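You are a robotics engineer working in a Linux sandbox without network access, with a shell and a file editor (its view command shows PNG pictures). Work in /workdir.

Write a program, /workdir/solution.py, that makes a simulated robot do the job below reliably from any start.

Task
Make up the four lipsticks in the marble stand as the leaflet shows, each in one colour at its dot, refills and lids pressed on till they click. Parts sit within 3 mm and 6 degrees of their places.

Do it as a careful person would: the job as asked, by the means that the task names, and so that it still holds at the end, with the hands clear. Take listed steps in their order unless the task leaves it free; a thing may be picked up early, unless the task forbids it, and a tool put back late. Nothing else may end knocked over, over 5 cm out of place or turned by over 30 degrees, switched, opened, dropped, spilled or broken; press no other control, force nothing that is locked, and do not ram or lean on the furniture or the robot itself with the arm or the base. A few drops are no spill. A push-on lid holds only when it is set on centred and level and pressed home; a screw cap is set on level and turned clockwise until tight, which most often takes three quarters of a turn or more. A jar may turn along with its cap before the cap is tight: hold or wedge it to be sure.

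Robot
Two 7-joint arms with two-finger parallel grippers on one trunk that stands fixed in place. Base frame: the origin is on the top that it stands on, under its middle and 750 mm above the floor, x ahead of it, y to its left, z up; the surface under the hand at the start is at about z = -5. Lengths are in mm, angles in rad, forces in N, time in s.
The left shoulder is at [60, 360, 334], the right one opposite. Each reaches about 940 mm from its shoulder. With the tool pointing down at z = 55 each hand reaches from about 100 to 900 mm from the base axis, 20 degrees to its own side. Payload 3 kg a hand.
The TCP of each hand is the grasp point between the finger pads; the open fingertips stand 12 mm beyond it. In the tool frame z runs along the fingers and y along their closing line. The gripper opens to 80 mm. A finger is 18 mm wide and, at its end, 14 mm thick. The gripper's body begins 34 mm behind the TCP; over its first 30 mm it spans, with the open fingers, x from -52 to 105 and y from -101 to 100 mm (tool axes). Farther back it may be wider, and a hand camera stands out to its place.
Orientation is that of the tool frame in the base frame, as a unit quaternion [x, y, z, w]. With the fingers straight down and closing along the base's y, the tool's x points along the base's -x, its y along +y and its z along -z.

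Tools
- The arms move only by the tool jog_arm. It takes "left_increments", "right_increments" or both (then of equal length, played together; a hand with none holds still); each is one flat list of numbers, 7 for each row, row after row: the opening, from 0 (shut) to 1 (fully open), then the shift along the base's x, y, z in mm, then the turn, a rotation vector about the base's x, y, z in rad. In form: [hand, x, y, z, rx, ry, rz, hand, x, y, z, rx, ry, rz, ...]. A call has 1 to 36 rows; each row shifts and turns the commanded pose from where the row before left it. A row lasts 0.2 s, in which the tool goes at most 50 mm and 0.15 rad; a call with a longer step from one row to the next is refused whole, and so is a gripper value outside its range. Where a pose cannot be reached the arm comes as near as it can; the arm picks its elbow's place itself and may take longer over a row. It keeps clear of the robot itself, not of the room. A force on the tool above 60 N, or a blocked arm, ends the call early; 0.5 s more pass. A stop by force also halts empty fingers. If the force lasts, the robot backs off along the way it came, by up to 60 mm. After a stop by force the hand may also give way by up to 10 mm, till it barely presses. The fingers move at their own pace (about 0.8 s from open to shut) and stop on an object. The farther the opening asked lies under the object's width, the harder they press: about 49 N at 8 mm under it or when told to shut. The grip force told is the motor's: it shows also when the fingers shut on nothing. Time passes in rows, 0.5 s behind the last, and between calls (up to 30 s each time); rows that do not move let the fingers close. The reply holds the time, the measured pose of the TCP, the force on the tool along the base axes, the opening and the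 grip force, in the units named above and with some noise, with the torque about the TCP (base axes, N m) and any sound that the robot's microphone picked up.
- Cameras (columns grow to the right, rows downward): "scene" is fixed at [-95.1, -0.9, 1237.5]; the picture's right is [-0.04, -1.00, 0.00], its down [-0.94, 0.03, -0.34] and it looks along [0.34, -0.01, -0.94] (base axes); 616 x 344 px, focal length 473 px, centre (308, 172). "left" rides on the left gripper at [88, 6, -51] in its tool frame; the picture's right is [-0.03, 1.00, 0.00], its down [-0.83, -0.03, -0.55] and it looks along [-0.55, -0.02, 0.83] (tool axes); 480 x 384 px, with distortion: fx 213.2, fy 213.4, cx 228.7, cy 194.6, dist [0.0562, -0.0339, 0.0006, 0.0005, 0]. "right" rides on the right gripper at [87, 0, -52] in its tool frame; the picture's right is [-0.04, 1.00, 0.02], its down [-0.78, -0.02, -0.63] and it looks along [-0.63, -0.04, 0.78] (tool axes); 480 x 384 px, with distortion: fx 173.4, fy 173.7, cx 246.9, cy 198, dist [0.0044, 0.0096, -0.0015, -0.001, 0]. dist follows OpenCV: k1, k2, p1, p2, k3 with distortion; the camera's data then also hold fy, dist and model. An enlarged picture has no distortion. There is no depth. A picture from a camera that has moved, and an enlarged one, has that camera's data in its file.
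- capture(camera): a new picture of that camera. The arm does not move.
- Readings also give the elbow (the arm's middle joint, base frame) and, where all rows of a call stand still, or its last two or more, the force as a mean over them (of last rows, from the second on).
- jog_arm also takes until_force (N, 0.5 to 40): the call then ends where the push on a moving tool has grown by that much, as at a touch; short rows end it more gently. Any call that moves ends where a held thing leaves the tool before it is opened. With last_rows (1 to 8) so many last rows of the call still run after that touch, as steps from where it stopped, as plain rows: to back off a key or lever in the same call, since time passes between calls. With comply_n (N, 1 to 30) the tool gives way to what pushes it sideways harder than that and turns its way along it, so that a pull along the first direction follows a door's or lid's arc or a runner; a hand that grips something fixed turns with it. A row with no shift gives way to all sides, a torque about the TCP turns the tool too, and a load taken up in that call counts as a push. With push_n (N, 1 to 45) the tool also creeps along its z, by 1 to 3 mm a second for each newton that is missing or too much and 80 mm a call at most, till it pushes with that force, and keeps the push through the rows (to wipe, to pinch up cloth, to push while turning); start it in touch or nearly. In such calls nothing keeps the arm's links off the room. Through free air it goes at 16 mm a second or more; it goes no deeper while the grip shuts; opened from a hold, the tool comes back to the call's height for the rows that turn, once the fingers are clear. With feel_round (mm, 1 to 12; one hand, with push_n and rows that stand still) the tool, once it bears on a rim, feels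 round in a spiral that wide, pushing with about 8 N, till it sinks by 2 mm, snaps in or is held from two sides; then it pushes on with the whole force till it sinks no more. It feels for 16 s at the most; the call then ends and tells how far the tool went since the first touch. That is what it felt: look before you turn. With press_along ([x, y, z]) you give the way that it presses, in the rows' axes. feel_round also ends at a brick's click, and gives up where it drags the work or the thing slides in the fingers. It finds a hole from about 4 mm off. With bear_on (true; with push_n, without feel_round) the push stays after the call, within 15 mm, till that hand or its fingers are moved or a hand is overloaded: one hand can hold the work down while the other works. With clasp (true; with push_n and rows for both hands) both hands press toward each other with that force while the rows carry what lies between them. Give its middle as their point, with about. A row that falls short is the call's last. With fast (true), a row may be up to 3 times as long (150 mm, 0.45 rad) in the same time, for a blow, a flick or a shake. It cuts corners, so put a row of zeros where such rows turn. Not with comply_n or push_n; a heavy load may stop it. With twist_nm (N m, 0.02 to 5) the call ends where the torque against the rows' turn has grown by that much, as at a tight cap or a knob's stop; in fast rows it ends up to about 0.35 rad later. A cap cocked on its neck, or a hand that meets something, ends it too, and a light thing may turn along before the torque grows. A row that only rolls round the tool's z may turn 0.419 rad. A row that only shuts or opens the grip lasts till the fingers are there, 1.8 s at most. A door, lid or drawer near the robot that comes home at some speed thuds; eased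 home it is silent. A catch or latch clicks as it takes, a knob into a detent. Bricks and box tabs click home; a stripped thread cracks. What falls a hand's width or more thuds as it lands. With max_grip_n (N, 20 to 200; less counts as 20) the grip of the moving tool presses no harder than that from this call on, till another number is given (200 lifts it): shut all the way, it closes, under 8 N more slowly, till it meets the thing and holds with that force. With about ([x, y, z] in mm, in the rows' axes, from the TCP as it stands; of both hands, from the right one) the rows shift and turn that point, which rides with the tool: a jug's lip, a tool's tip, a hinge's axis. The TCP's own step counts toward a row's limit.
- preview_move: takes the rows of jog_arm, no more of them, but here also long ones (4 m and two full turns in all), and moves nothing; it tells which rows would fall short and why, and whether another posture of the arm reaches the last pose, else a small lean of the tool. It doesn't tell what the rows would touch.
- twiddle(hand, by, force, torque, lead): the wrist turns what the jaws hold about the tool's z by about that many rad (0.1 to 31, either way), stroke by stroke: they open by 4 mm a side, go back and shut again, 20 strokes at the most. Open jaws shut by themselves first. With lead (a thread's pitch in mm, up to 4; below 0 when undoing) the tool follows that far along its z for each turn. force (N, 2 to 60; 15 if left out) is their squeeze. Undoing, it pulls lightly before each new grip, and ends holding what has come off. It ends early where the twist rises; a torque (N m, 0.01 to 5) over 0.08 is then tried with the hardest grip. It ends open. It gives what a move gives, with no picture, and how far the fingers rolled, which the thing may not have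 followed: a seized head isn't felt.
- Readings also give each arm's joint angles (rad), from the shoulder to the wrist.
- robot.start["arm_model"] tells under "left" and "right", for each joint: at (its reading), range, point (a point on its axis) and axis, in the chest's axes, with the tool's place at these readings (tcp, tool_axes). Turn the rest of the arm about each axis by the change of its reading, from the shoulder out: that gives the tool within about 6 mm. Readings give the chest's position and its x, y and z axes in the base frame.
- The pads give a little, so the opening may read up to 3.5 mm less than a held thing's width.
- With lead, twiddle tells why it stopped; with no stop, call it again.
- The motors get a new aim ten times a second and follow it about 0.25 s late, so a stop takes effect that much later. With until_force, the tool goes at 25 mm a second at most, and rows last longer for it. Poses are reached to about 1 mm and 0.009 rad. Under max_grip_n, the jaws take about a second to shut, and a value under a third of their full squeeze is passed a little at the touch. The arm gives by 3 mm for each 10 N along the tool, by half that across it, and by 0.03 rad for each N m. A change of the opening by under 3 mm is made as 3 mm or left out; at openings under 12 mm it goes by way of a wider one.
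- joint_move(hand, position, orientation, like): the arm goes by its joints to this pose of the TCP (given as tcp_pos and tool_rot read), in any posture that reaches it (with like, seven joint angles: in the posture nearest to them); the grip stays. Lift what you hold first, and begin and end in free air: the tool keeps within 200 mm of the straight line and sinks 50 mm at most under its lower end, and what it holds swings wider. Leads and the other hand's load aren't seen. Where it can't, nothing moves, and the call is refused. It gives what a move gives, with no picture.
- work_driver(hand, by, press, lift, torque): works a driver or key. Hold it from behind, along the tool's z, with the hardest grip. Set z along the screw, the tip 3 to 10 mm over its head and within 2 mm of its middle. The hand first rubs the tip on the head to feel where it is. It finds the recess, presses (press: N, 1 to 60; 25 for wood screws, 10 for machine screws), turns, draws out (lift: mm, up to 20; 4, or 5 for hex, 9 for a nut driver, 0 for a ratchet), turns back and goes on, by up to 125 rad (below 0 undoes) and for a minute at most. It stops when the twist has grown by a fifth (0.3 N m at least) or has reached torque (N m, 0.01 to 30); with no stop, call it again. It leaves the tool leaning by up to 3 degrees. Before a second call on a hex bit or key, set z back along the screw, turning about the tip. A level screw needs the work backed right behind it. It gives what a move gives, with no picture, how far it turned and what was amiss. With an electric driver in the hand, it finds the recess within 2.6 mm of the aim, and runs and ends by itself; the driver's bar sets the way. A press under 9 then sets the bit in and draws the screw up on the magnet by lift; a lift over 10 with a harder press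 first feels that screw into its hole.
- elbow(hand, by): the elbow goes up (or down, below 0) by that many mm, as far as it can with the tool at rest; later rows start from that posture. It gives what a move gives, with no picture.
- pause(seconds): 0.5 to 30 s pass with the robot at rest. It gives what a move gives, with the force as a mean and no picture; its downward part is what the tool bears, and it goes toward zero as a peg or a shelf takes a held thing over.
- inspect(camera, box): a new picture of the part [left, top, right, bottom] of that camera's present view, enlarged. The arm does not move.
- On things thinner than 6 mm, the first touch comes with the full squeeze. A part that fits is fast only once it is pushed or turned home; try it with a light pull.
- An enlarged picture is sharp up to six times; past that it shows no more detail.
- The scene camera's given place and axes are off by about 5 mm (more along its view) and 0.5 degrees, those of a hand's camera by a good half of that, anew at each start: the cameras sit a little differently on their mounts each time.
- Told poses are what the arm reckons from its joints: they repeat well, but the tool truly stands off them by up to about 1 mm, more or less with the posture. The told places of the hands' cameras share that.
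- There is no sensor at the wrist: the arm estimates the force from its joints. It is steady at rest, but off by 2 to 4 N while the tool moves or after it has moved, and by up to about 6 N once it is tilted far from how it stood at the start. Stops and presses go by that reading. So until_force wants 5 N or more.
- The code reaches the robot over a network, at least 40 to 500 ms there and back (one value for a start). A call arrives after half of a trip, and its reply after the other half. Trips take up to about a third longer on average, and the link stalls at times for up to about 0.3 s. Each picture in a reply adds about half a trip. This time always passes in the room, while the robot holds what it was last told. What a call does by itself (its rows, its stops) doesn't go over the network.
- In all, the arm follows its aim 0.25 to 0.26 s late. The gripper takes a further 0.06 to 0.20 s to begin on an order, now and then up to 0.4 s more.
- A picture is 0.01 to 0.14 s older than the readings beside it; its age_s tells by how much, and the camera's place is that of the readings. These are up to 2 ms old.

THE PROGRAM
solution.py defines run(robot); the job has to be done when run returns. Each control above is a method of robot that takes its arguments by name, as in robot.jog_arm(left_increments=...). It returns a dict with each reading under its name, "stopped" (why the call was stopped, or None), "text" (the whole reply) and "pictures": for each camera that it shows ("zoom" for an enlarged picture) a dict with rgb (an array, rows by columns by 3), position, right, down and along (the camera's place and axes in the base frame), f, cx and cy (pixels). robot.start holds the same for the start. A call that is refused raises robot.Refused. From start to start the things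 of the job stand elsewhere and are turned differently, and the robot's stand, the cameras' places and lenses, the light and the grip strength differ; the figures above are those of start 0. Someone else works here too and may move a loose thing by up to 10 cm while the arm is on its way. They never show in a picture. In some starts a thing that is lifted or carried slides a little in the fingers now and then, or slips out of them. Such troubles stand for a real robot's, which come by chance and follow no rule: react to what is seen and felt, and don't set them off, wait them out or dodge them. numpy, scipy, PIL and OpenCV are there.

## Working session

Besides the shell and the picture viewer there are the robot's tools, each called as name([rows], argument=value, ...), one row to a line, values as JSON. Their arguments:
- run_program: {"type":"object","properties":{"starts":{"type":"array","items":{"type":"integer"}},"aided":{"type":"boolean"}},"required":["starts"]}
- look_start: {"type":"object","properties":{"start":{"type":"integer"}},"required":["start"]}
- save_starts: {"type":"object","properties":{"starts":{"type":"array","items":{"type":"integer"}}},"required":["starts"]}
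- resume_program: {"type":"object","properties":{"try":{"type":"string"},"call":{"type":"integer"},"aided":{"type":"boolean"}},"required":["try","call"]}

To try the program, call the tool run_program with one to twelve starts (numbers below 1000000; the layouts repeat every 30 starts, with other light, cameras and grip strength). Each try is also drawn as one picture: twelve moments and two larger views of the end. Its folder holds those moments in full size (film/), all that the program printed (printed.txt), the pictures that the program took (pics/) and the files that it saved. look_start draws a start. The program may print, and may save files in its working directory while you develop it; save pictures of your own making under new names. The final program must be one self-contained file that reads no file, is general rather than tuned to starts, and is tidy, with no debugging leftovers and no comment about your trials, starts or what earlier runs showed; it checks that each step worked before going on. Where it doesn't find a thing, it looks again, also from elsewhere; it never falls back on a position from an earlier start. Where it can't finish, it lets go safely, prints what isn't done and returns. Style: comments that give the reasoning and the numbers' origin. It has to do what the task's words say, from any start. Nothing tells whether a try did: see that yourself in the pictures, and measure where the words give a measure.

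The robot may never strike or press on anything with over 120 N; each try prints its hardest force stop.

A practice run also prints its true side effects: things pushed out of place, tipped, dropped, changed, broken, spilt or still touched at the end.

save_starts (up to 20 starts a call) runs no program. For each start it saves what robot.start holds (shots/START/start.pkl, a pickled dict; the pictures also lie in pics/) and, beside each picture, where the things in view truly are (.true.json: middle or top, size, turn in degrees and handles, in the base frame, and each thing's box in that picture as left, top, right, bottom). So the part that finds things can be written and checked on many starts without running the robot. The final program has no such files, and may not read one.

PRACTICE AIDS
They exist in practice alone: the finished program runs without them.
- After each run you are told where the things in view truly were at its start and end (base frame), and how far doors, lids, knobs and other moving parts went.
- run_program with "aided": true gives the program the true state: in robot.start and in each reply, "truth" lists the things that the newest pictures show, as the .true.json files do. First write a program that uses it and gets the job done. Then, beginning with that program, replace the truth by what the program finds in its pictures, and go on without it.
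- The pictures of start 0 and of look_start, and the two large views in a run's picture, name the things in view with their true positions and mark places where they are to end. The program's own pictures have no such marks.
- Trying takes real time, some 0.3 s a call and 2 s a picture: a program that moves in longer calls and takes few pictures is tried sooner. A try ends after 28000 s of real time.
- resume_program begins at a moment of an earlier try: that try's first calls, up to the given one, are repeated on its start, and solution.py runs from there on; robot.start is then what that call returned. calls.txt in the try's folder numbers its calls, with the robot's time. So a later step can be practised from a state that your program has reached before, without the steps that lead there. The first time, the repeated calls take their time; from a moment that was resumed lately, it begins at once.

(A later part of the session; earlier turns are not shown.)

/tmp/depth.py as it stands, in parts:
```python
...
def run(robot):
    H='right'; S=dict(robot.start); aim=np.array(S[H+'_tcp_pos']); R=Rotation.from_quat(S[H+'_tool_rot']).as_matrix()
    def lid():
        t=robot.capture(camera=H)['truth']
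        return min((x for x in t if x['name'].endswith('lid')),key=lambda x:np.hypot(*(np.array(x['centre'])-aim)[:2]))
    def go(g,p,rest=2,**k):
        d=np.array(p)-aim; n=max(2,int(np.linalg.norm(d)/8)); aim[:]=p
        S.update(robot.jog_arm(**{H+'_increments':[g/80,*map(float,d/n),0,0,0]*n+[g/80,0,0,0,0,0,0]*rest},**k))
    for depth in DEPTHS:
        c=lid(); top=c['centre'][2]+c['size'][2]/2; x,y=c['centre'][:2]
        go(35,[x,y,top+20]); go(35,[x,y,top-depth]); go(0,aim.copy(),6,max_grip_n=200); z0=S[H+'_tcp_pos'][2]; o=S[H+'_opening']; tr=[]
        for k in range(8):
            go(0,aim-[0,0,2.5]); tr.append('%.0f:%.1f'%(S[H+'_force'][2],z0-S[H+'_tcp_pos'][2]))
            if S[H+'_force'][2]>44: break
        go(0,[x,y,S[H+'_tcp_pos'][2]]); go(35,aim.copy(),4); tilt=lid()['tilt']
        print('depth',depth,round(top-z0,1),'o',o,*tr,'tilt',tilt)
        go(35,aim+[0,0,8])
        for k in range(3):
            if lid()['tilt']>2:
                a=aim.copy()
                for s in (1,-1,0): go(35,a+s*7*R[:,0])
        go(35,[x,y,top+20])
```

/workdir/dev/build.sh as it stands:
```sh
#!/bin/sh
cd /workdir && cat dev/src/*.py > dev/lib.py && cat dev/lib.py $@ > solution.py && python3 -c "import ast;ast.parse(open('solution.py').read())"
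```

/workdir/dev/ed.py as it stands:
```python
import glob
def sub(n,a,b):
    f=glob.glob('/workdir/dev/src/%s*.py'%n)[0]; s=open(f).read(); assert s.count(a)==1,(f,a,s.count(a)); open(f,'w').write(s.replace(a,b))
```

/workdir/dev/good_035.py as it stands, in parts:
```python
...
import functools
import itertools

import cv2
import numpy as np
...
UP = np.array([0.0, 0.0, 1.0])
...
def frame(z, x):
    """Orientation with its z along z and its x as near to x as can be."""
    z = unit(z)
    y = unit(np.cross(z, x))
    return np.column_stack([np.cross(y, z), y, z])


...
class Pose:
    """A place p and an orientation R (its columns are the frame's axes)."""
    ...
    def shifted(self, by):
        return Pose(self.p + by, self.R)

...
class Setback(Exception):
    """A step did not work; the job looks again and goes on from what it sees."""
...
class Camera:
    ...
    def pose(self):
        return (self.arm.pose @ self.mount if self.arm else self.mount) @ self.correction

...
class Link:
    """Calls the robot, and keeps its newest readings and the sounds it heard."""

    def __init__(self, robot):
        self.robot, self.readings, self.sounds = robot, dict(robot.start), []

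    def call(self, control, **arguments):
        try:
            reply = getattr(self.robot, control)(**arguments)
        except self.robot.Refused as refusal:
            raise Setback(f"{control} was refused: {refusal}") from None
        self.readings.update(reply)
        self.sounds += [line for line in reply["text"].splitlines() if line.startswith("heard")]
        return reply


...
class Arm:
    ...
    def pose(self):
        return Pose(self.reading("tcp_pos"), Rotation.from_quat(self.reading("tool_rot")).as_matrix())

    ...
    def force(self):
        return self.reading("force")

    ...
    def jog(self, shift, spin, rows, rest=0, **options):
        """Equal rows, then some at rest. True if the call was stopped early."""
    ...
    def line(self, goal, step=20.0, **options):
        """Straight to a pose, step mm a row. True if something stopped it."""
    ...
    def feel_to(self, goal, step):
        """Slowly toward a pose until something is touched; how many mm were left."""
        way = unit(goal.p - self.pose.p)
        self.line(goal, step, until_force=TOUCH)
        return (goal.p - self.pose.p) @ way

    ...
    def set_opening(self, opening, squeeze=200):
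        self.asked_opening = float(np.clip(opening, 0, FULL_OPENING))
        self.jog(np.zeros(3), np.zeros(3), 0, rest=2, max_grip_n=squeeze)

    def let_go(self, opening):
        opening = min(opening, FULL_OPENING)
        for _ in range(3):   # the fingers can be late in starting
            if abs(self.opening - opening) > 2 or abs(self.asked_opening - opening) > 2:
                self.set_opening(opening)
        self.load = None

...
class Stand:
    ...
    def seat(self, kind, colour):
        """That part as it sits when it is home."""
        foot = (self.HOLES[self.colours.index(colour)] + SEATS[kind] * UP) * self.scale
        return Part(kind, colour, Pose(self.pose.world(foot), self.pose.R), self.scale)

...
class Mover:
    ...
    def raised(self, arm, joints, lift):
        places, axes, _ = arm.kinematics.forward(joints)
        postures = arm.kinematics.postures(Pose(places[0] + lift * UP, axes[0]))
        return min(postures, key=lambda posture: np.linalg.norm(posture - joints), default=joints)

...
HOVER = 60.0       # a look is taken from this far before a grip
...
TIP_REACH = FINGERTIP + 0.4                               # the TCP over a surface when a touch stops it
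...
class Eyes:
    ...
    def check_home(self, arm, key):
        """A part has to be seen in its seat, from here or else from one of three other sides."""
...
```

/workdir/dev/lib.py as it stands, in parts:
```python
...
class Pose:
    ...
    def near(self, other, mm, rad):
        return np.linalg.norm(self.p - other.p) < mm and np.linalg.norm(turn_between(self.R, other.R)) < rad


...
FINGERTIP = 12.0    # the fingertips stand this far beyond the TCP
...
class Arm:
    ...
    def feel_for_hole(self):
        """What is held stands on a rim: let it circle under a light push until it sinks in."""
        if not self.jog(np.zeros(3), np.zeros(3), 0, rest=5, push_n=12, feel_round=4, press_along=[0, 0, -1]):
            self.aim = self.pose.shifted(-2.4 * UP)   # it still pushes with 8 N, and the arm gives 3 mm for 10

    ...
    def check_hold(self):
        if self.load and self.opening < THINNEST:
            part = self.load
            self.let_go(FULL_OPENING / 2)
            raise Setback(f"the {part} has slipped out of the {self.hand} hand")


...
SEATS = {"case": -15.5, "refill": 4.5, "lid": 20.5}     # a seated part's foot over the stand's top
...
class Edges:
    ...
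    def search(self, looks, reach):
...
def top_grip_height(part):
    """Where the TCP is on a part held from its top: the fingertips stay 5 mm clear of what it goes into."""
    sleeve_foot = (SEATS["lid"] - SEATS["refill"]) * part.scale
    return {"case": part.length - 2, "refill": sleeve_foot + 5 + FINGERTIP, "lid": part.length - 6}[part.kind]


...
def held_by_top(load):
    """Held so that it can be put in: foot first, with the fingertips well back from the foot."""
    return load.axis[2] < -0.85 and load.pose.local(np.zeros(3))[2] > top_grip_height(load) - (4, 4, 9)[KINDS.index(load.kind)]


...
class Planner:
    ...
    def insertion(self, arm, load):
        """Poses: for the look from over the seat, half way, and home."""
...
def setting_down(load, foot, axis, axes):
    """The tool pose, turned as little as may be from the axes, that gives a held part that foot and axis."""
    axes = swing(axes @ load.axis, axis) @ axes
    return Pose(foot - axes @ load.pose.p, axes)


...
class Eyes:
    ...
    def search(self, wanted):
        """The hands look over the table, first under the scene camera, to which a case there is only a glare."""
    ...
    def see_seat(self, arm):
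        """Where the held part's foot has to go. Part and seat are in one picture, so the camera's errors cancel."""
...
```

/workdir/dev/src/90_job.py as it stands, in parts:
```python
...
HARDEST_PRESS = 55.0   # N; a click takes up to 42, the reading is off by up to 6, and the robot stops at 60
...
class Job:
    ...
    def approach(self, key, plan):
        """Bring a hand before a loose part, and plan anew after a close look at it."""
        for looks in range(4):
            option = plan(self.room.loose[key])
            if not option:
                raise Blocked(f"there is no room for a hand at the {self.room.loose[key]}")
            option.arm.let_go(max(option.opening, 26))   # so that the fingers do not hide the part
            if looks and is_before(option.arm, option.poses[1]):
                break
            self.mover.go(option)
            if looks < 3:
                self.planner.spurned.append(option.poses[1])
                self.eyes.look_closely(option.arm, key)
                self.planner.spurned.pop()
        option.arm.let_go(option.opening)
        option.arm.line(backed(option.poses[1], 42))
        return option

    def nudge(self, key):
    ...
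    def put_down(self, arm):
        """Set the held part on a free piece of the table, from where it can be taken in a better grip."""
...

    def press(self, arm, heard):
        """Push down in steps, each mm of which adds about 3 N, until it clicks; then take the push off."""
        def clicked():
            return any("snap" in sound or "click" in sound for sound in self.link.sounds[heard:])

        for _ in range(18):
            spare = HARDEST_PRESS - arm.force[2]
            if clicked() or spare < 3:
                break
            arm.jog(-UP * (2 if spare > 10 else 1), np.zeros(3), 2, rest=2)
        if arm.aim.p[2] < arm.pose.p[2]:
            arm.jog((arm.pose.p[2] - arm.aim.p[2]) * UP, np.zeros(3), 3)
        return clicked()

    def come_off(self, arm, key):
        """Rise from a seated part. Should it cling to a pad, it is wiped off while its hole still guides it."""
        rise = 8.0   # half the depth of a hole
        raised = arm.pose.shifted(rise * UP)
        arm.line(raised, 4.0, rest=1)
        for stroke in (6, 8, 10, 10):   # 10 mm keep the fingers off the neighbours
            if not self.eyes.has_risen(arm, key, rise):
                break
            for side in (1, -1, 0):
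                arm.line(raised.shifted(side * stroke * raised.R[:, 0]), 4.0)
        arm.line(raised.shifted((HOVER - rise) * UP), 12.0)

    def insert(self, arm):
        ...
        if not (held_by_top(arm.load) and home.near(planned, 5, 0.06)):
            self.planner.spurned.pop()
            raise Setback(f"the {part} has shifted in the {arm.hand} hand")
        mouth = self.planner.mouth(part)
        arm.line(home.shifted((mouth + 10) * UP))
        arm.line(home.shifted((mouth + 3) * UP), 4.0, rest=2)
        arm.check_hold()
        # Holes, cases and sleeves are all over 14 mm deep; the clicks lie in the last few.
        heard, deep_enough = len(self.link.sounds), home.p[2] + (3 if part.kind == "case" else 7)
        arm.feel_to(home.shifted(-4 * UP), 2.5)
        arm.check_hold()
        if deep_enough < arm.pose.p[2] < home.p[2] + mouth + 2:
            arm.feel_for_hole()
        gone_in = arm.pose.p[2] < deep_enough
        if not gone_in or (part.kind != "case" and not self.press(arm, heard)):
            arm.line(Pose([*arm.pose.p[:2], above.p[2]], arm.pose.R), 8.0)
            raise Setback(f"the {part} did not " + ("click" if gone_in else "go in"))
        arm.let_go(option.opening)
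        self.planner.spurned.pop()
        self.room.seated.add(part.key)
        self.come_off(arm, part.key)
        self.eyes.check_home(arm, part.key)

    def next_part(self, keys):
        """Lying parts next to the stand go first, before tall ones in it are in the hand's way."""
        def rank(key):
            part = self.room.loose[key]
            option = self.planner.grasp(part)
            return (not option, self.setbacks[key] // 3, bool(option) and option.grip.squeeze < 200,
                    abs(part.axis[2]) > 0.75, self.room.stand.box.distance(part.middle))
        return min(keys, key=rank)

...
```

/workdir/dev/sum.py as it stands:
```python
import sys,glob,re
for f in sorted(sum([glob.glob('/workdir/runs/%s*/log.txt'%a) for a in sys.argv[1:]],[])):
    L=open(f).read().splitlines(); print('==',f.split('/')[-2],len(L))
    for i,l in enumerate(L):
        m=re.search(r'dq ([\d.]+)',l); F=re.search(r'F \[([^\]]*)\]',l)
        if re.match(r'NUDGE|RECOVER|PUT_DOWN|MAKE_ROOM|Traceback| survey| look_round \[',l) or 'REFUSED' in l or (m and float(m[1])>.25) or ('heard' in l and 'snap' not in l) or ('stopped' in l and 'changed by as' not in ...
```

resume_program(try="035_start45", call=346, aided=true)

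```text
start 45: the program ran to its end; ended at 709 s after 160 calls; force stops 0; side effects: the hand isn't clear of pink lid; picture: runs/036_start45/film.png
truly, at the start (base frame, mm): lipstick stand middle [287.0, 33.0, 5.0], turned 113.0 degrees; lipstick case middle [406.0, 194.0, 12.0], turned -50.0 degrees; lipstick case middle [367.0, 257.0, 12.0], turned -38.0 degrees; lipstick case middle [219.0, 322.0, 12.0], turned -137.0 degrees; lipstick case middle [167.0, -175.0, 12.0], turned 107.0 degrees; lipstick refill middle [414.0, 42.0, 29.0], turned -137.0 degrees; lipstick lid middle [295.0, -316.0, 5.0], turned -103.0 degrees; lipstick refill middle [474.0, -107.0, 2.0], turned 40.0 degrees; lipstick lid middle [460.0, -187.0, 5.0], turned 96.0 degrees; lipstick refill middle [480.0, 211.0, 2.0], turned -19.0 degrees; lipstick lid middle [349.0, -169.0, 5.0], turned 44.0 degrees; lipstick refill middle [424.0, -9.0, 29.0], turned -154.0 degrees; lipstick lid middle [402.0, 310.0, 5.0], turned 52.0 degrees; leaflet middle [618.0, 30.0, 119.0], turned -94.0 degrees; refill rack middle [419.0, 16.0, 3.0], turned -79.0 degrees
truly, at the end (base frame, mm): lipstick stand middle [286.0, 36.0, 5.0], turned 114.0 degrees; lipstick case middle [311.0, -39.0, 20.0], turned -46.0 degrees; lipstick case middle [289.0, 8.0, 20.0], turned 144.0 degrees; lipstick case middle [267.0, 56.0, 20.0], turned 112.0 degrees; lipstick case middle [246.0, 104.0, 20.0], turned -159.0 degrees; lipstick refill middle [311.0, -39.0, 52.0], turned -90.0 degrees; lipstick lid middle [295.0, -316.0, 5.0], turned -103.0 degrees; lipstick refill middle [289.0, 8.0, 53.0], turned 77.0 degrees; lipstick lid middle [460.0, -187.0, 5.0], turned 96.0 degrees; lipstick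 refill middle [267.0, 56.0, 52.0], turned 154.0 degrees; lipstick lid middle [267.0, 56.0, 64.0], turned 135.0 degrees; lipstick refill middle [246.0, 104.0, 52.0], turned 162.0 degrees; lipstick lid middle [402.0, 310.0, 5.0], turned 52.0 degrees; refill rack middle [419.0, 16.0, 3.0], turned -79.0 degrees; leaflet middle [618.0, 30.0, 119.0], turned -94.0 degrees
depth 0 0.5 o 23.4 5:0.2 10:0.5 12:2.6 13:4.0 19:4.2 22:4.8 24:6.8 29:6.9 tilt 0
depth 2 1.6 o 23.4 5:0.2 10:0.4 13:1.8 20:2.0 21:2.7 24:3.9 31:4.0 36:4.2 tilt 0
depth 4 3.0 o 23.4 5:-0.1 10:0.0 15:0.4 20:0.7 25:1.4 29:2.5 33:2.7 38:2.8 tilt 0
depth 6 3.8 o 23.4 6:0.3 13:0.5 16:1.3 20:1.3 26:1.3 31:1.3 38:1.3 43:1.3 tilt 0
depth 8 5.2 o 23.8 7:0.0 14:0.1 19:0.1 18:2.0 17:4.5 22:5.5 20:9.3 23:9.4 tilt 0
depth 10 6.1 o 24.2 6:0.1 10:0.2 18:0.7 21:0.8 25:0.9 20:6.3 25:6.5 19:11.6 tilt 0
depth 13 8.4 o 24.2 4:0.2 9:0.3 16:0.3 20:0.4 20:3.9 22:6.0 22:8.4 23:10.1 tilt 0
depth 18 12.9 o 23.4 6:0.1 11:0.1 16:0.2 20:1.6 21:2.5 22:5.3 23:7.4 22:9.9 tilt 0
```

```bash
cd /workdir/dev; cat > presses.py <<'E'
import glob,re,sys
for f in sorted(sum([glob.glob('/workdir/runs/%s_*/log.txt'%a) for a in sys.argv[1:]],[])):
    L=open(f).read().splitlines(); out=[]
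    def val(s):
        v=[list(map(float,m.split())) for m in re.findall(r'\[([^\]]*)\]',s)[:2]]; return v[0][2],v[1][2],float(re.search(r' o ([\d.]+)',s).group(1))
    for i,l in enumerate(L):
        if l.startswith('PRESS'):
            rows=[val(L[i-1])]; j=i+1
            if 'snap' not in L[i-1]:
                while L[j].strip().startswith('#'):
                    rows.append(val(L[j])); j+=1
                    if 'snap' in L[j-1]: break
            out.append('%.0f:%.0fN/%.1f'%(rows[0][2],max(r[1] for r in rows),rows[0][0]-min(r[0] for r in rows)))
    print(f[14:25],*out)
E
python3 presses.py '01[4-9]' '02[0-8]' 035
```

```text
014_start0/ 15:-1N/0.0 15:-0N/0.0 15:1N/0.0 15:2N/0.0 21:-0N/0.0 22:8N/1.4 21:-1N/0.0 21:2N/0.0
015_start1/ 16:33N/1.5 16:36N/1.8 16:40N/1.6 16:19N/1.3 22:-0N/0.0 22:11N/1.3 22:14N/1.3 22:11N/1.4
015_start2/ 17:10N/1.1 18:25N/1.4 17:7N/1.3 18:10N/1.5 22:18N/1.3 23:12N/1.3 22:22N/1.7 23:20N/1.7
015_start3/ 15:23N/1.5 15:18N/1.4 15:17N/1.2 15:18N/1.6 21:14N/1.4 21:17N/1.1 21:29N/1.6 20:16N/1.3
015_start5/ 16:26N/1.6 18:26N/1.6 17:25N/1.2 22:25N/1.5 22:42N/1.9 22:21N/1.7
016_start18 16:30N/1.7 16:31N/1.5 16:29N/1.7 22:1N/0.0 22:0N/0.0 22:8N/1.3
016_start22 18:2N/0.0 18:18N/1.3 18:0N/0.0 18:13N/1.4 24:17N/1.7 24:17N/1.5 24:20N/1.5 24:17N/1.2
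016_start5/ 17:22N/1.5 17:26N/2.1 16:24N/1.7 18:32N/1.5 22:24N/1.4 23:34N/1.7 23:26N/1.7 23:43N/1.6
016_start9/ 15:20N/1.3 15:12N/1.3 15:10N/1.3 15:21N/1.5 22:35N/1.6 22:27N/1.8 21:47N/2.2 22:38N/1.8
017_start14 16:46N/1.9 17:42N/1.6 16:45N/1.7 16:45N/1.7 23:2N/0.0 23:10N/1.4 23:6N/1.2 23:2N/0.0
017_start18 17:29N/1.6 16:29N/1.6 17:26N/1.4 22:-1N/0.0 22:5N/0.0 22:-1N/0.0
017_start22 18:2N/0.0 18:18N/1.4 18:-1N/0.0 24:21N/1.7 24:16N/1.4 24:21N/1.3
017_start4/ 17:1N/0.0 16:1N/0.0 17:2N/0.0 17:1N/0.0 23:28N/1.7 23:16N/1.4 23:19N/1.5 23:17N/1.2
017_start7/ 17:11N/1.4 16:0N/0.0 16:-1N/0.0 16:3N/1.0 22:20N/1.7 22:13N/1.2 22:10N/1.4 22:14N/1.7
017_start8/ 18:0N/0.0 19:5N/0.0 18:-1N/0.0 18:3N/0.0 24:14N/1.5 24:22N/1.8 24:15N/1.3 24:14N/1.3
023_start10 16:45N/1.7 16:44N/1.9 16:42N/1.6 16:46N/0.6 16:42N/1.8 22:-0N/0.0 22:-1N/0.0 22:0N/0.0
023_start18 16:24N/2.0 16:26N/1.5 16:31N/1.4 22:1N/0.0 22:-1N/0.0 21:8N/1.5
023_start22 18:2N/0.0 18:18N/1.5 18:0N/0.0 19:-1N/0.0 24:18N/1.3 24:16N/1.4 24:19N/1.5 24:17N/1.7
023_start27 16:33N/1.8 16:19N/1.5 22:1N/0.0 22:3N/0.0
023_start6/ 15:40N/1.9 15:39N/1.7 15:42N/1.9 15:30N/1.9 21:1N/0.0 21:1N/0.0 21:2N/0.0 21:1N/0.0
023_start9/ 15:20N/1.5 15:9N/1.3 15:0N/0.0 15:16N/1.3 21:21N/1.7 21:37N/1.7 21:46N/1.7 20:36N/1.7
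024_start27
025_start0/
026_start18 16:25N/1.7 16:28N/1.4 16:32N/1.8 16:31N/1.8 22:1N/0.0 22:-0N/0.0 22:1N/0.0 21:0N/0.0
026_start20 18:34N/1.5 18:21N/1.5 18:34N/1.8 18:34N/1.8 23:22N/1.5 23:22N/1.6 23:25N/1.6 23:32N/2.0
026_start24 18:3N/0.0 18:3N/0.0 18:3N/0.0 18:-1N/0.0 23:4N/0.0 23:2N/0.0 23:-0N/0.0 23:3N/0.0
026_start26 15:26N/1.3 15:18N/1.6 15:22N/1.7 15:24N/1.5 21:1N/0.0 21:1N/0.0 21:10N/1.4 21:3N/0.0
026_start27 16:20N/1.7 16:21N/1.4 16:29N/2.6 16:20N/1.4 22:0N/0.0 22:1N/0.0 22:-0N/0.0 22:2N/0.0
027_start0/ 15:2N/0.1 15:0N/0.0 15:0N/0.1 15:0N/0.0 21:0N/0.0 22:0N/0.1 21:-0N/0.1 21:1N/0.0
028_start11 16:0N/0.0 16:14N/1.4 16:-1N/0.0 16:11N/1.3 22:11N/1.6 22:10N/1.4 22:14N/1.6 22:11N/1.3
028_start12 16:16N/1.5 16:15N/1.8 16:17N/1.7 16:19N/1.7 22:15N/1.2 22:15N/1.5 22:25N/1.7 22:20N/1.5
028_start13 16:25N/1.7 16:30N/1.5 16:31N/2.0 16:26N/1.6 22:0N/0.0 22:1N/0.0 22:0N/0.0 22:0N/0.0
028_start15 18:20N/1.6 18:18N/1.4 17:15N/1.6 18:20N/1.7 24:23N/1.5 24:25N/3.8 24:17N/1.4 24:19N/1.6
028_start16 16:12N/1.1 16:9N/1.0 17:1N/0.0 16:2N/0.0 22:13N/1.5 22:22N/1.5 22:26N/1.8 22:25N/1.6
028_start17 16:20N/1.5 16:25N/1.3 16:26N/1.6 16:19N/1.4 22:19N/1.4 22:26N/1.7 22:27N/1.7 21:33N/1.5
035_start19 16:32N/1.5 16:41N/1.7 16:30N/1.7 16:33N/1.7 22:-2N/0.0 21:9N/1.5 22:11N/1.7 22:8N/1.0
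035_start21 15:11N/1.4 15:16N/1.4 15:2N/0.0 15:14N/1.3 21:10N/1.3 21:12N/1.3 21:8N/1.4 21:14N/1.5
035_start23 15:40N/1.8 15:48N/1.7 15:44N/2.0 15:34N/1.9 21:16N/1.5 21:25N/1.4 22:27N/1.7 22:17N/1.5
035_start25 19:30N/1.6 19:19N/1.5 18:36N/1.7 19:30N/1.5 24:0N/0.0 24:1N/0.0 24:0N/0.0 24:10N/1.4
035_start28 15:36N/1.5 16:23N/1.7 16:18N/1.4 16:19N/1.5 22:38N/1.9 22:42N/2.2 22:37N/2.0 22:35N/2.0
035_start29 19:8N/1.1 19:10N/1.4 19:0N/0.0 19:12N/1.4 25:42N/5.4 25:38N/5.2 25:31N/28.8 25:27N/7.5
035_start40 16:32N/1.5 16:30N/1.4 16:26N/1.5 16:19N/1.5 22:9N/1.4 22:2N/0.0 22:2N/0.0 22:3N/0.0
035_start45 18:0N/0.0 18:8N/1.4 18:-0N/0.0 18:1N/0.0 24:18N/4.7 24:32N/4.3 24:38N/4.3 24:42N/4.6
```

```bash
cd /workdir/dev
python3 - <<'E'
from ed import sub
sub('90','''        def clicked():
            return any("snap" in sound or "click" in sound for sound in self.link.sounds[heard:])

        for _ in range(18):
            spare = HARDEST_PRESS - arm.force[2]
            if clicked() or spare < 3:
                break
            arm.jog(-UP * (2 if spare > 10 else 1), np.zeros(3), 2, rest=2)
        if arm.aim.p[2] < arm.pose.p[2]:
            arm.jog((arm.pose.p[2] - arm.aim.p[2]) * UP, np.zeros(3), 3)
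        return clicked()
''','''        for _ in range(18):
            spare = HARDEST_PRESS - arm.force[2]
            if self.link.clicked or spare < 3:
                break
            arm.jog(-UP * (2 if spare > 10 else 1), np.zeros(3), 2, rest=2)
        if arm.aim.p[2] < arm.pose.p[2]:
            arm.jog((arm.pose.p[2] - arm.aim.p[2]) * UP, np.zeros(3), 3)

    def press_lid(self, arm, top):
        """A lid's smooth wall may slide through the pads before it clicks, so the shut fingertips press on its top."""
        touching, opening = Pose(top + TIP_REACH * UP, frame(-UP, arm.pose.R[:, 0])), arm.opening
        arm.line(touching.shifted(10 * UP), 12.0)
        arm.set_opening(0)
        arm.feel_to(touching.shifted(-4 * UP), 2.5)
        self.press(arm)
        arm.line(touching.shifted(10 * UP), 5.0)
        arm.let_go(opening)
''')
sub('90','def press(self, arm, heard):','def press(self, arm):')
sub('90','''                arm.line(raised.shifted(side * stroke * raised.R[:, 0]), 4.0)
        arm.line(raised.shifted((HOVER - rise) * UP), 12.0)
''','''                arm.line(raised.shifted(side * stroke * raised.R[:, 0]), 4.0)
''')
sub('90','''        heard, deep_enough = len(self.link.sounds), home.p[2] + (3 if part.kind == "case" else 7)
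''','''        deep_enough = home.p[2] + (3 if part.kind == "case" else 7)
        self.link.clicked = False
''')
sub('90','''        if not gone_in or (part.kind != "case" and not self.press(arm, heard)):
''','''        if gone_in and part.kind == "refill":
            self.press(arm)
        if not gone_in or (part.kind == "refill" and not self.link.clicked):
''')
sub('90','''        self.planner.spurned.pop()
        self.room.seated.add(part.key)
        self.come_off(arm, part.key)
        self.eyes.check_home(arm, part.key)
''','''        self.come_off(arm, part.key)
        if part.kind == "lid" and not self.link.clicked:
            self.press_lid(arm, foot + part.length * UP)
        arm.line(home.shifted(HOVER * UP), 12.0)
        if part.kind == "lid" and not self.link.clicked:
            self.room.loose[part.key] = self.room.stand.seat(*part.key)
            raise Setback(f"the {part} did not click")
        self.planner.spurned.pop()
        self.room.seated.add(part.key)
        self.eyes.check_home(arm, part.key)
''')
sub('30','''    """Calls the robot, and keeps its newest readings and the sounds it heard."""''','''    """Calls the robot, keeps its newest readings, and notes when it hears a click."""''')
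sub('30','self.robot, self.readings, self.sounds = robot, dict(robot.start), []','self.robot, self.readings, self.clicked = robot, dict(robot.start), False')
sub('30','''        self.sounds += [line for line in reply["text"].splitlines() if line.startswith("heard")]
''','''        self.clicked |= bool(re.search(r"^heard.*(snap|click)", reply["text"], re.MULTILINE))
''')
sub('00','import itertools\n','import itertools\nimport re\n')
E
sed -n '/def insert/,/def next_part/p' src/90_job.py; cd ..; sed "s/endswith('lid')/endswith('refill')/; s/top=c\['centre'\]\[2\]+c\['size'\]\[2\]\/2/top=c['centre'][2]+10.1/; s/key=lambda x:np.hypot(\*(np.array(x\['centre'\])-aim)\[:2\])/key=lambda x:np.hypot(*(np.array(x['centre'])-[289,8,0])[:2])/; s/top+20/top+60/g; s/>44/>52/; s/range(8)/range(10)/" /tmp/depth.py > solution.py; echo "DEPTHS=[6.2,9]" >> solution.py; grep -n "top" solution.py
```

```text
    def insert(self, arm):
        part, option = arm.load, self.planner.insertion(arm, arm.load)
        if not option:
            return self.put_down(arm)
        above, _, planned = option.poses
        self.mover.go(option)
        self.planner.spurned.append(planned)
        foot = self.eyes.see_seat(arm)
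        home = setting_down(arm.load, foot, UP, planned.R)
        if not (held_by_top(arm.load) and home.near(planned, 5, 0.06)):
            self.planner.spurned.pop()
            raise Setback(f"the {part} has shifted in the {arm.hand} hand")
        mouth = self.planner.mouth(part)
        arm.line(home.shifted((mouth + 10) * UP))
        arm.line(home.shifted((mouth + 3) * UP), 4.0, rest=2)
        arm.check_hold()
        # Holes, cases and sleeves are all over 14 mm deep; the clicks lie in the last few.
        deep_enough = home.p[2] + (3 if part.kind == "case" else 7)
        self.link.clicked = False
        arm.feel_to(home.shifted(-4 * UP), 2.5)
        arm.check_hold()
        if deep_enough < arm.pose.p[2] < home.p[2] + mouth + 2:
            arm.feel_for_hole()
        gone_in = arm.pose.p[2] < deep_enough
        if gone_in and part.kind == "refill":
            self.press(arm)
        if not gone_in or (part.kind == "refill" and not self.link.clicked):
            arm.line(Pose([*arm.pose.p[:2], above.p[2]], arm.pose.R), 8.0)
            raise Setback(f"the {part} did not " + ("click" if gone_in else "go in"))
        arm.let_go(option.opening)
        self.come_off(arm, part.key)
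        if part.kind == "lid" and not self.link.clicked:
            self.press_lid(arm, foot + part.length * UP)
        arm.line(home.shifted(HOVER * UP), 12.0)
        if part.kind == "lid" and not self.link.clicked:
            self.room.loose[part.key] = self.room.stand.seat(*part.key)
            raise Setback(f"the {part} did not click")
        self.planner.spurned.pop()
        self.room.seated.add(part.key)
        self.eyes.check_home(arm, part.key)

    def next_part(self, keys):
12:        c=lid(); top=c['centre'][2]+10.1; x,y=c['centre'][:2]
13:        go(35,[x,y,top+60]); go(35,[x,y,top-depth]); go(0,aim.copy(),6,max_grip_n=200); z0=S[H+'_tcp_pos'][2]; o=S[H+'_opening']; tr=[]
18:        print('depth',depth,round(top-z0,1),'o',o,*tr,'tilt',tilt)
24:        go(35,[x,y,top+60])
```

resume_program(try="035_start45", call=346, aided=true)

```text
start 45: the program ran to its end; ended at 580 s after 44 calls; force stops 0; side effects: none; picture: runs/037_start45/film.png
truly, at the start (base frame, mm): lipstick stand middle [287.0, 33.0, 5.0], turned 113.0 degrees; lipstick case middle [406.0, 194.0, 12.0], turned -50.0 degrees; lipstick case middle [367.0, 257.0, 12.0], turned -38.0 degrees; lipstick case middle [219.0, 322.0, 12.0], turned -137.0 degrees; lipstick case middle [167.0, -175.0, 12.0], turned 107.0 degrees; lipstick refill middle [414.0, 42.0, 29.0], turned -137.0 degrees; lipstick lid middle [295.0, -316.0, 5.0], turned -103.0 degrees; lipstick refill middle [474.0, -107.0, 2.0], turned 40.0 degrees; lipstick lid middle [460.0, -187.0, 5.0], turned 96.0 degrees; lipstick refill middle [480.0, 211.0, 2.0], turned -19.0 degrees; lipstick lid middle [349.0, -169.0, 5.0], turned 44.0 degrees; lipstick refill middle [424.0, -9.0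, 29.0], turned -154.0 degrees; lipstick lid middle [402.0, 310.0, 5.0], turned 52.0 degrees; leaflet middle [618.0, 30.0, 119.0], turned -94.0 degrees; refill rack middle [419.0, 16.0, 3.0], turned -79.0 degrees
truly, at the end (base frame, mm): lipstick stand middle [286.0, 35.0, 5.0], turned 113.0 degrees; lipstick case middle [309.0, -41.0, 20.0], turned -48.0 degrees; lipstick case middle [288.0, 7.0, 20.0], turned 145.0 degrees; lipstick case middle [268.0, 56.0, 20.0], turned 120.0 degrees; lipstick case middle [247.0, 104.0, 20.0], turned -160.0 degrees; lipstick refill middle [309.0, -41.0, 52.0], turned -92.0 degrees; lipstick lid middle [295.0, -316.0, 5.0], turned -103.0 degrees; lipstick refill middle [288.0, 7.0, 52.0], turned 78.0 degrees; lipstick lid middle [460.0, -187.0, 5.0], turned 96.0 degrees; lipstick lid middle [268.0, 56.0, 64.0], turned 148.0 degrees; lipstick refill middle [247.0, 104.0, 52.0], turned 161.0 degrees; lipstick lid middle [402.0, 310.0, 5.0], turned 52.0 degrees; refill rack middle [419.0, 16.0, 3.0], turned -79.0 degrees; leaflet middle [618.0, 30.0, 119.0], turned -94.0 degrees
depth 6.2 6.6 o 18.3 6:0.2 12:0.4 17:1.3 22:1.4 29:1.4 33:1.5 37:2.0 41:2.4 44:3.5 49:3.7 tilt 0
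depth 9 7.2 o 17.9 8:0.0 16:0.1 21:0.1 27:0.2 32:0.6 35:1.2 41:1.6 48:2.0 51:2.3 59:2.7 tilt 0
```

```bash
cd /workdir/dev; python3 - <<'E'
from ed import sub
s=open('src/90_job.py').read(); a=s.index('    def insert(self, arm):'); b=s.index('    def next_part')
s=s[:a]+'''    def lower_in(self, arm, home, above):
        """Slide the held part into its seat; a refill, whose soft bullet cannot be pressed on, until it clicks."""
        part, mouth = arm.load, self.planner.mouth(arm.load)
        arm.line(home.shifted((mouth + 10) * UP))
        arm.line(home.shifted((mouth + 3) * UP), 4.0, rest=2)
        arm.check_hold()
        self.link.clicked = False
        arm.feel_to(home.shifted(-4 * UP), 2.5)
        arm.check_hold()
        # Holes, cases and sleeves are all over 14 mm deep; the clicks lie in the last few.
        deep_enough = home.p[2] + (3 if part.kind == "case" else 7)
        if deep_enough < arm.pose.p[2] < home.p[2] + mouth + 2:
            arm.feel_for_hole()
        gone_in = arm.pose.p[2] < deep_enough
        if not gone_in or (part.kind == "refill" and not self.press(arm)):
            arm.line(Pose([*arm.pose.p[:2], above.p[2]], arm.pose.R), 8.0)
            raise Setback(f"the {part} did not " + ("click" if gone_in else "go in"))

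    def insert(self, arm):
        part, option = arm.load, self.planner.insertion(arm, arm.load)
        if not option:
            return self.put_down(arm)
        above, _, planned = option.poses
        self.mover.go(option)
        self.planner.spurned.append(planned)
        foot = self.eyes.see_seat(arm)
        home = setting_down(arm.load, foot, UP, planned.R)
        if not (held_by_top(arm.load) and home.near(planned, 5, 0.06)):
            self.planner.spurned.pop()
            raise Setback(f"the {part} has shifted in the {arm.hand} hand")
        self.lower_in(arm, home, above)
        arm.let_go(option.opening)
        self.come_off(arm, part.key)
        fast = part.kind != "lid" or self.link.clicked or self.press_lid(arm, foot + part.length * UP)
        arm.line(home.shifted(HOVER * UP), 12.0)
        if not fast:
            self.room.loose[part.key] = self.room.stand.seat(*part.key)
            raise Setback(f"the {part} did not click")
        self.planner.spurned.pop()
        self.room.seated.add(part.key)
        self.eyes.check_home(arm, part.key)

'''+s[b:]
open('src/90_job.py','w').write(s)
sub('90','''* UP, np.zeros(3), 3)

''','''* UP, np.zeros(3), 3)
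        return self.link.clicked

''')
sub('90','''        arm.let_go(opening)
''','''        arm.let_go(opening)
        return self.link.clicked
''')
sub('75','''    """Where the TCP is on a part held from its top: the fingertips stay 5 mm clear of what it goes into."""
    sleeve_foot = (SEATS["lid"] - SEATS["refill"]) * part.scale
    return {"case": part.length - 2, "refill": sleeve_foot + 5 + FINGERTIP, "lid": part.length - 6}[part.kind]
''','''    """Where the TCP is on a part held from its top: the fingertips stay 4 mm clear of what it goes into.

    A refill is held by its gold sleeve, with the bullet free between the fingers.
    """
    top = part.sections[3, 2] if part.kind == "refill" else part.length
    return top - {"case": 2, "refill": 4.2, "lid": 6}[part.kind]
''')
E
./build.sh dev/dbg.py
```

```text
(no output)
```

run_program(starts=[59,75,39,44,55,58])

```text
start 59: the program ran to its end; ended at 606 s after 421 calls; force stops 0; side effects: none; picture: runs/038_start59/film.png
truly, at the start (base frame, mm): lipstick stand middle [340.0, 35.0, 3.0], turned -84.0 degrees; lipstick case middle [151.0, 126.0, 10.0], turned 138.0 degrees; lipstick case middle [229.0, -67.0, 10.0], turned 17.0 degrees; lipstick case middle [250.0, 109.0, 10.0], turned -130.0 degrees; lipstick case middle [236.0, -7.0, 10.0], turned -118.0 degrees; lipstick refill middle [475.0, -70.0, 28.0], turned -116.0 degrees; lipstick lid middle [464.0, 292.0, 3.0], turned 30.0 degrees; lipstick refill middle [441.0, 32.0, 28.0], turned 18.0 degrees; lipstick lid middle [404.0, -145.0, 3.0], turned -134.0 degrees; lipstick refill middle [358.0, 214.0, 0.0], turned -21.0 degrees; lipstick lid middle [375.0, -233.0, 3.0], turned -137.0 degrees; lipstick refill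 middle [458.0, -19.0, 28.0], turned 77.0 degrees; lipstick lid middle [302.0, -263.0, 3.0], turned -65.0 degrees; leaflet middle [607.0, 20.0, 116.0], turned -83.0 degrees; refill rack middle [449.0, 7.0, 1.0], turned -72.0 degrees
truly, at the end (base frame, mm): lipstick stand middle [340.0, 37.0, 3.0], turned -84.0 degrees; lipstick case middle [352.0, 11.0, 19.0], turned 170.0 degrees; lipstick case middle [357.0, -43.0, 19.0], turned -133.0 degrees; lipstick refill middle [341.0, 118.0, 52.0], turned -131.0 degrees; lipstick lid middle [341.0, 118.0, 64.0], turned 77.0 degrees; lipstick refill middle [347.0, 64.0, 52.0], turned 3.0 degrees; lipstick lid middle [347.0, 64.0, 64.0], turned 150.0 degrees; lipstick refill middle [352.0, 11.0, 52.0], turned -98.0 degrees; lipstick lid middle [352.0, 11.0, 64.0], turned 150.0 degrees; lipstick refill middle [357.0, -43.0, 52.0], turned -147.0 degrees; lipstick lid middle [357.0, -42.0, 65.0], turned 165.0 degrees
All four lipsticks are made up.

start 75: the program ran to its end; ended at 768 s after 486 calls; force stops 0; side effects: none; picture: runs/038_start75/film.png
truly, at the start (base frame, mm): lipstick stand middle [287.0, 33.0, 5.0], turned 113.0 degrees; lipstick case middle [406.0, 194.0, 12.0], turned -50.0 degrees; lipstick case middle [367.0, 257.0, 12.0], turned -38.0 degrees; lipstick case middle [219.0, 322.0, 12.0], turned -137.0 degrees; lipstick case middle [167.0, -175.0, 12.0], turned 107.0 degrees; lipstick refill middle [414.0, 42.0, 29.0], turned -137.0 degrees; lipstick lid middle [295.0, -316.0, 5.0], turned -103.0 degrees; lipstick refill middle [473.0, -108.0, 2.0], turned 40.0 degrees; lipstick lid middle [460.0, -187.0, 5.0], turned 96.0 degrees; lipstick refill middle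 [480.0, 211.0, 2.0], turned -19.0 degrees; lipstick lid middle [349.0, -169.0, 5.0], turned 44.0 degrees; lipstick refill middle [424.0, -9.0, 29.0], turned -154.0 degrees; lipstick lid middle [402.0, 310.0, 5.0], turned 52.0 degrees; leaflet middle [618.0, 30.0, 119.0], turned -94.0 degrees; refill rack middle [419.0, 16.0, 3.0], turned -79.0 degrees; large petal ring middle [994.0, -173.0, 13.0], turned 177.0 degrees
truly, at the end (base frame, mm): lipstick stand middle [288.0, 33.0, 5.0], turned 111.0 degrees; lipstick case middle [309.0, -44.0, 20.0], turned -65.0 degrees; lipstick case middle [290.0, 6.0, 20.0], turned 148.0 degrees; lipstick case middle [271.0, 55.0, 20.0], turned 118.0 degrees; lipstick case middle [252.0, 104.0, 20.0], turned 135.0 degrees; lipstick refill middle [309.0, -44.0, 52.0], turned -93.0 degrees; lipstick lid middle [309.0, -44.0, 64.0], turned -151.0 degrees; lipstick refill middle [290.0, 6.0, 52.0], turned 101.0 degrees; lipstick lid middle [290.0, 6.0, 64.0], turned 135.0 degrees; lipstick refill middle [271.0, 55.0, 52.0], turned -179.0 degrees; lipstick lid middle [271.0, 55.0, 64.0], turned 150.0 degrees; lipstick refill middle [252.0, 104.0, 52.0], turned 159.0 degrees; lipstick lid middle [252.0, 104.0, 64.0], turned 165.0 degrees
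All four lipsticks are made up.

start 39: the program ran to its end; ended at 907 s after 563 calls; force stops 0; side effects: none; picture: runs/038_start39/film.png
truly, at the start (base frame, mm): lipstick stand middle [360.0, 100.0, 8.0], turned -94.0 degrees; lipstick case middle [321.0, 419.0, 14.0], turned -152.0 degrees; lipstick case middle [371.0, 314.0, 14.0], turned 75.0 degrees; lipstick case middle [215.0, 26.0, 14.0], turned 86.0 degrees; lipstick case middle [449.0, 330.0, 14.0], turned -121.0 degrees; lipstick refill middle [518.0, 102.0, 5.0], turned -163.0 degrees; lipstick lid middle [384.0, -195.0, 7.0], turned 74.0 degrees; lipstick refill middle [490.0, -95.0, 5.0], turned 89.0 degrees; lipstick lid middle [419.0, -102.0, 7.0], turned 177.0 degrees; lipstick refill middle [344.0, 231.0, 5.0], turned 2.0 degrees; lipstick lid middle [236.0, -107.0, 7.0], turned -124.0 degrees; lipstick refill middle [453.0, 64.0, 5.0], turned -77.0 degrees; lipstick lid middle [245.0, -220.0, 7.0], turned 61.0 degrees; leaflet middle [637.0, 88.0, 136.0], turned -85.0 degrees; refill rack middle [490.0, 75.0, 6.0], turned -85.0 degrees
truly, at the end (base frame, mm): lipstick stand middle [359.0, 100.0, 8.0], turned -95.0 degrees; lipstick case middle [373.0, 170.0, 21.0], turned 164.0 degrees; lipstick case middle [369.0, 123.0, 21.0], turned 136.0 degrees; lipstick case middle [365.0, 76.0, 21.0], turned 26.0 degrees; lipstick case middle [361.0, 29.0, 21.0], turned -120.0 degrees; lipstick refill middle [373.0, 170.0, 50.0], turned 134.0 degrees; lipstick lid middle [373.0, 170.0, 61.0], turned 166.0 degrees; lipstick refill middle [369.0, 123.0, 50.0], turned 100.0 degrees; lipstick lid middle [369.0, 123.0, 61.0], turned 150.0 degrees; lipstick lid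 middle [365.0, 76.0, 61.0], turned 60.0 degrees; lipstick refill middle [361.0, 29.0, 50.0], turned 138.0 degrees; lipstick lid middle [361.0, 29.0, 61.0], turned 61.0 degrees
All four lipsticks are made up.

start 44: the program ran to its end; ended at 945 s after 645 calls; force stops 0; side effects: none; picture: runs/038_start44/film.png
truly, at the start (base frame, mm): lipstick stand middle [295.0, 173.0, 10.0], turned -76.0 degrees; lipstick case middle [320.0, 21.0, 16.0], turned 53.0 degrees; lipstick case middle [258.0, 83.0, 16.0], turned 126.0 degrees; lipstick case middle [265.0, 431.0, 16.0], turned -151.0 degrees; lipstick case middle [197.0, 215.0, 16.0], turned 101.0 degrees; lipstick refill middle [383.0, 218.0, 7.0], turned 71.0 degrees; lipstick lid middle [206.0, -177.0, 9.0], turned -175.0 degrees; lipstick refill middle [459.0, -6.0, 7.0], turned 107.0 degrees; lipstick lid middle [409.0, 58.0, 9.0], turned 137.0 degrees; lipstick refill middle [356.0, 337.0, 7.0], turned 49.0 degrees; lipstick lid middle [129.0, 14.0, 9.0], turned -66.0 degrees; lipstick refill middle [388.0, 128.0, 7.0], turned 141.0 degrees; lipstick lid middle [228.0, 498.0, 9.0], turned 7.0 degrees; leaflet middle [572.0, 229.0, 128.0], turned -78.0 degrees; refill rack middle [436.0, 186.0, 8.0], turned -75.0 degrees
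truly, at the end (base frame, mm): lipstick stand middle [297.0, 176.0, 10.0], turned -77.0 degrees; lipstick case middle [288.0, 251.0, 24.0], turned -127.0 degrees; lipstick case middle [299.0, 201.0, 24.0], turned 98.0 degrees; lipstick case middle [311.0, 154.0, 24.0], turned 147.0 degrees; lipstick case middle [322.0, 105.0, 24.0], turned -80.0 degrees; lipstick refill middle [288.0, 251.0, 54.0], turned 120.0 degrees; lipstick lid middle [288.0, 251.0, 66.0], turned 118.0 degrees; lipstick refill middle [299.0, 201.0, 54.0], turned -179.0 degrees; lipstick lid middle [299.0, 201.0, 66.0], turned -165.0 degrees; lipstick refill middle [311.0, 154.0, 54.0], turned -154.0 degrees; lipstick lid middle [311.0, 154.0, 66.0], turned 97.0 degrees; lipstick refill middle [322.0, 105.0, 54.0], turned 31.0 degrees; lipstick lid middle [322.0, 105.0, 66.0], turned 151.0 degrees
Setback: the purple refill has slipped out of the left hand.
Setback: the left arm was held up on its way.
Setback: the orange refill has slipped out of the left hand.
Setback: the orange lid has shifted in the left hand.
All four lipsticks are made up.

start 55: the program ran to its end; ended at 714 s after 478 calls; force stops 0; side effects: none; picture: runs/038_start55/film.png
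truly, at the start (base frame, mm): lipstick stand middle [352.0, 85.0, 8.0], turned 100.0 degrees; lipstick case middle [244.0, -102.0, 14.0], turned -22.0 degrees; lipstick case middle [272.0, 56.0, 14.0], turned 119.0 degrees; lipstick case middle [213.0, 238.0, 14.0], turned 177.0 degrees; lipstick case middle [278.0, -66.0, 14.0], turned 137.0 degrees; lipstick refill middle [492.0, 114.0, 32.0], turned 102.0 degrees; lipstick lid middle [433.0, -153.0, 7.0], turned 103.0 degrees; lipstick refill middle [491.0, -112.0, 4.0], turned -176.0 degrees; lipstick lid middle [379.0, 246.0, 7.0], turned -157.0 degrees; lipstick refill middle [445.0, 259.0, 4.0], turned 119.0 degrees; lipstick lid middle [336.0, -106.0, 7.0], turned 38.0 degrees; lipstick refill middle [489.0, 60.0, 32.0], turned -16.0 degrees; lipstick lid middle [305.0, -203.0, 7.0], turned -80.0 degrees; leaflet middle [644.0, 108.0, 126.0], turned -88.0 degrees; refill rack middle [491.0, 87.0, 6.0], turned -93.0 degrees
truly, at the end (base frame, mm): lipstick stand middle [353.0, 88.0, 8.0], turned 100.0 degrees; lipstick case middle [340.0, 113.0, 23.0], turned 177.0 degrees; lipstick case middle [330.0, 165.0, 23.0], turned 121.0 degrees; lipstick refill middle [359.0, 7.0, 55.0], turned -122.0 degrees; lipstick lid middle [359.0, 7.0, 68.0], turned 150.0 degrees; lipstick lid middle [350.0, 60.0, 68.0], turned 135.0 degrees; lipstick refill middle [340.0, 113.0, 55.0], turned 90.0 degrees; lipstick lid middle [340.0, 113.0, 68.0], turned 45.0 degrees; lipstick refill middle [330.0, 165.0, 55.0], turned 119.0 degrees; lipstick lid middle [330.0, 165.0, 68.0], turned 60.0 degrees
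All four lipsticks are made up.

start 58: the program ran to its end; ended at 1010 s after 606 calls; force stops 0; side effects: none; picture: runs/038_start58/film.png
truly, at the start (base frame, mm): lipstick stand middle [363.0, -32.0, 9.0], turned -94.0 degrees; lipstick case middle [242.0, 224.0, 14.0], turned 32.0 degrees; lipstick case middle [297.0, -167.0, 14.0], turned 47.0 degrees; lipstick case middle [273.0, -78.0, 14.0], turned -49.0 degrees; lipstick case middle [505.0, 170.0, 14.0], turned 119.0 degrees; lipstick refill middle [457.0, 35.0, 5.0], turned -30.0 degrees; lipstick lid middle [471.0, -259.0, 20.0], turned -51.0 degrees; lipstick refill middle [443.0, -67.0, 5.0], turned 35.0 degrees; lipstick lid middle [322.0, 266.0, 20.0], turned -100.0 degrees; lipstick refill middle [406.0, 144.0, 5.0], turned -107.0 degrees; lipstick lid middle [249.0, -304.0, 8.0], turned 135.0 degrees; lipstick refill middle [450.0, -21.0, 5.0], turned -55.0 degrees; lipstick lid middle [182.0, -118.0, 8.0], turned 81.0 degrees; leaflet middle [633.0, -81.0, 127.0], turned -98.0 degrees; refill rack middle [498.0, -17.0, 7.0], turned -99.0 degrees
truly, at the end (base frame, mm): lipstick stand middle [358.0, -32.0, 9.0], turned -91.0 degrees; lipstick case middle [367.0, 39.0, 22.0], turned 6.0 degrees; lipstick case middle [367.0, -8.0, 22.0], turned 44.0 degrees; lipstick case middle [365.0, -56.0, 22.0], turned 14.0 degrees; lipstick case middle [365.0, -103.0, 22.0], turned -41.0 degrees; lipstick refill middle [367.0, 39.0, 51.0], turned -104.0 degrees; lipstick lid middle [367.0, 39.0, 62.0], turned -66.0 degrees; lipstick refill middle [367.0, -8.0, 51.0], turned -27.0 degrees; lipstick lid middle [367.0, -8.0, 62.0], turned -116.0 degrees; lipstick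 lid middle [365.0, -56.0, 62.0], turned 127.0 degrees; lipstick refill middle [365.0, -103.0, 51.0], turned -135.0 degrees; lipstick lid middle [365.0, -103.0, 62.0], turned -165.0 degrees
Setback: the orange case has slipped out of the left hand.
Setback: the pink refill has slipped out of the left hand.
Setback: the pink refill is not where it was.
Setback: the orange lid has slipped out of the right hand.
All four lipsticks are made up.
```

```bash
cd /workdir/dev; python3 sum.py 038 | cut -c1-170; python3 presses.py 038
```

```text
== 038_start39 837
276 PUT_DOWN left
373 PUT_DOWN left
492 PUT_DOWN right
== 038_start44 1018
213 PUT_DOWN right
238    #158 237s jog l [336.1 -17.2  86. ] F [-0.4  0.7  0.4] o 0.0  stopped in row 4 (left hand): the held thing left the tool; the comman
240 RECOVER the purple refill has slipped out of the left hand
242  survey
439 PUT_DOWN right
535 PUT_DOWN left
537    #344 507s joi l [427.5 -49.1  86.4] F [-1.1 -0.3 -0.1] o 8.4  dq 0.34 stopped (left hand): the held thing left the tool; the commanded pose 
538 RECOVER the left arm was held up on its way
542 PUT_DOWN left
546 RECOVER the orange refill has slipped out of the left hand
548  survey
710 RECOVER the orange lid has shifted in the left hand
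741    #451 660s jog l [300.9 200.7  85. ] F [-0.7  0.5  2.3] o 22.4  stopped in row 5 (left hand): it sank and bears again, or is held from
788    #482 REFUSED joint_move was refused: it found no way there; nothing moved
939 PUT_DOWN left
== 038_start55 719
== 038_start58 927
60    #55 89s jog l [ 297.3 -167.2  103.1] F [-1.3 -2.3  1. ] o 0.0  stopped in row 4 (left hand): the held thing left the tool; the comman
62 RECOVER the orange case has slipped out of the left hand
64  survey
258 PUT_DOWN right
361    #236 385s joi l [407.3 119.2  94.9] F [-1.5 -1.  -1.4] o 0.0  dq 1.52 stopped (left hand): the held thing left the tool; the commanded pose 
363 RECOVER the pink refill has slipped out of the left hand
365  survey
391 PUT_DOWN right
410  look_round [439.9 140.    5.2]
415 RECOVER the pink refill is not where it was
436    #286 REFUSED joint_move was refused: it found no way there; nothing moved
513 PUT_DOWN right
603 PUT_DOWN left
762    #483 REFUSED joint_move was refused: it found no way there; nothing moved
870    #557 939s jog r [321.9 266.3  56.8] F [-0.7 -0.1 -0.8] o 0.0  stopped in row 4 (right hand): the held thing left the tool; the comma
873 RECOVER the orange lid has slipped out of the right hand
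874  survey
== 038_start59 697
515    #305 435s joi r [350.9  11.4 200.8] F [-0.3 -1.5 -0.8] o 24.6  dq 0.53 
567    #339 486s joi l [459.6  89.4 191.4] F [ 1.9  1.8 -0.2] o 23.2  dq 0.30 
673    #405 585s joi r [357.1 -43.5 150.4] F [-0.6 -1.  -1.2] o 24.6  dq 0.34 
== 038_start75 744
16    #28 31s joi l [295.6  39.6 128. ] F [ 0.4 -1.1  1.6] o 79.9  dq 0.40 
222 PUT_DOWN left
411 PUT_DOWN left
038_start39 16:42N/1.8 15:42N/2.5 15:33N/1.4 15:45N/1.8 0:16N/1.4 0:22N/1.7 0:15N/1.6 0:18N/1.5
038_start44 16:22N/1.6 16:31N/1.8 16:31N/1.8 16:35N/1.6 0:32N/1.7 0:38N/1.7 0:20N/2.0 0:25N/1.8
038_start55 18:32N/1.4 18:28N/1.2 18:32N/1.6 18:30N/1.3 0:23N/1.4 0:15N/1.3 0:22N/1.4 0:28N/1.8
038_start58 16:0N/0.0 16:1N/0.0 16:12N/1.2 16:15N/1.5 0:13N/1.3 0:13N/1.6 0:12N/1.7 0:10N/1.2
038_start59 18:5N/0.0 18:3N/0.0 18:1N/0.0 18:1N/0.0 0:12N/1.4 0:12N/1.4 0:16N/1.7 0:2N/0.0
038_start75 17:29N/1.8 17:30N/1.6 17:29N/1.6 17:30N/1.4 0:14N/1.1 0:1N/0.0
```

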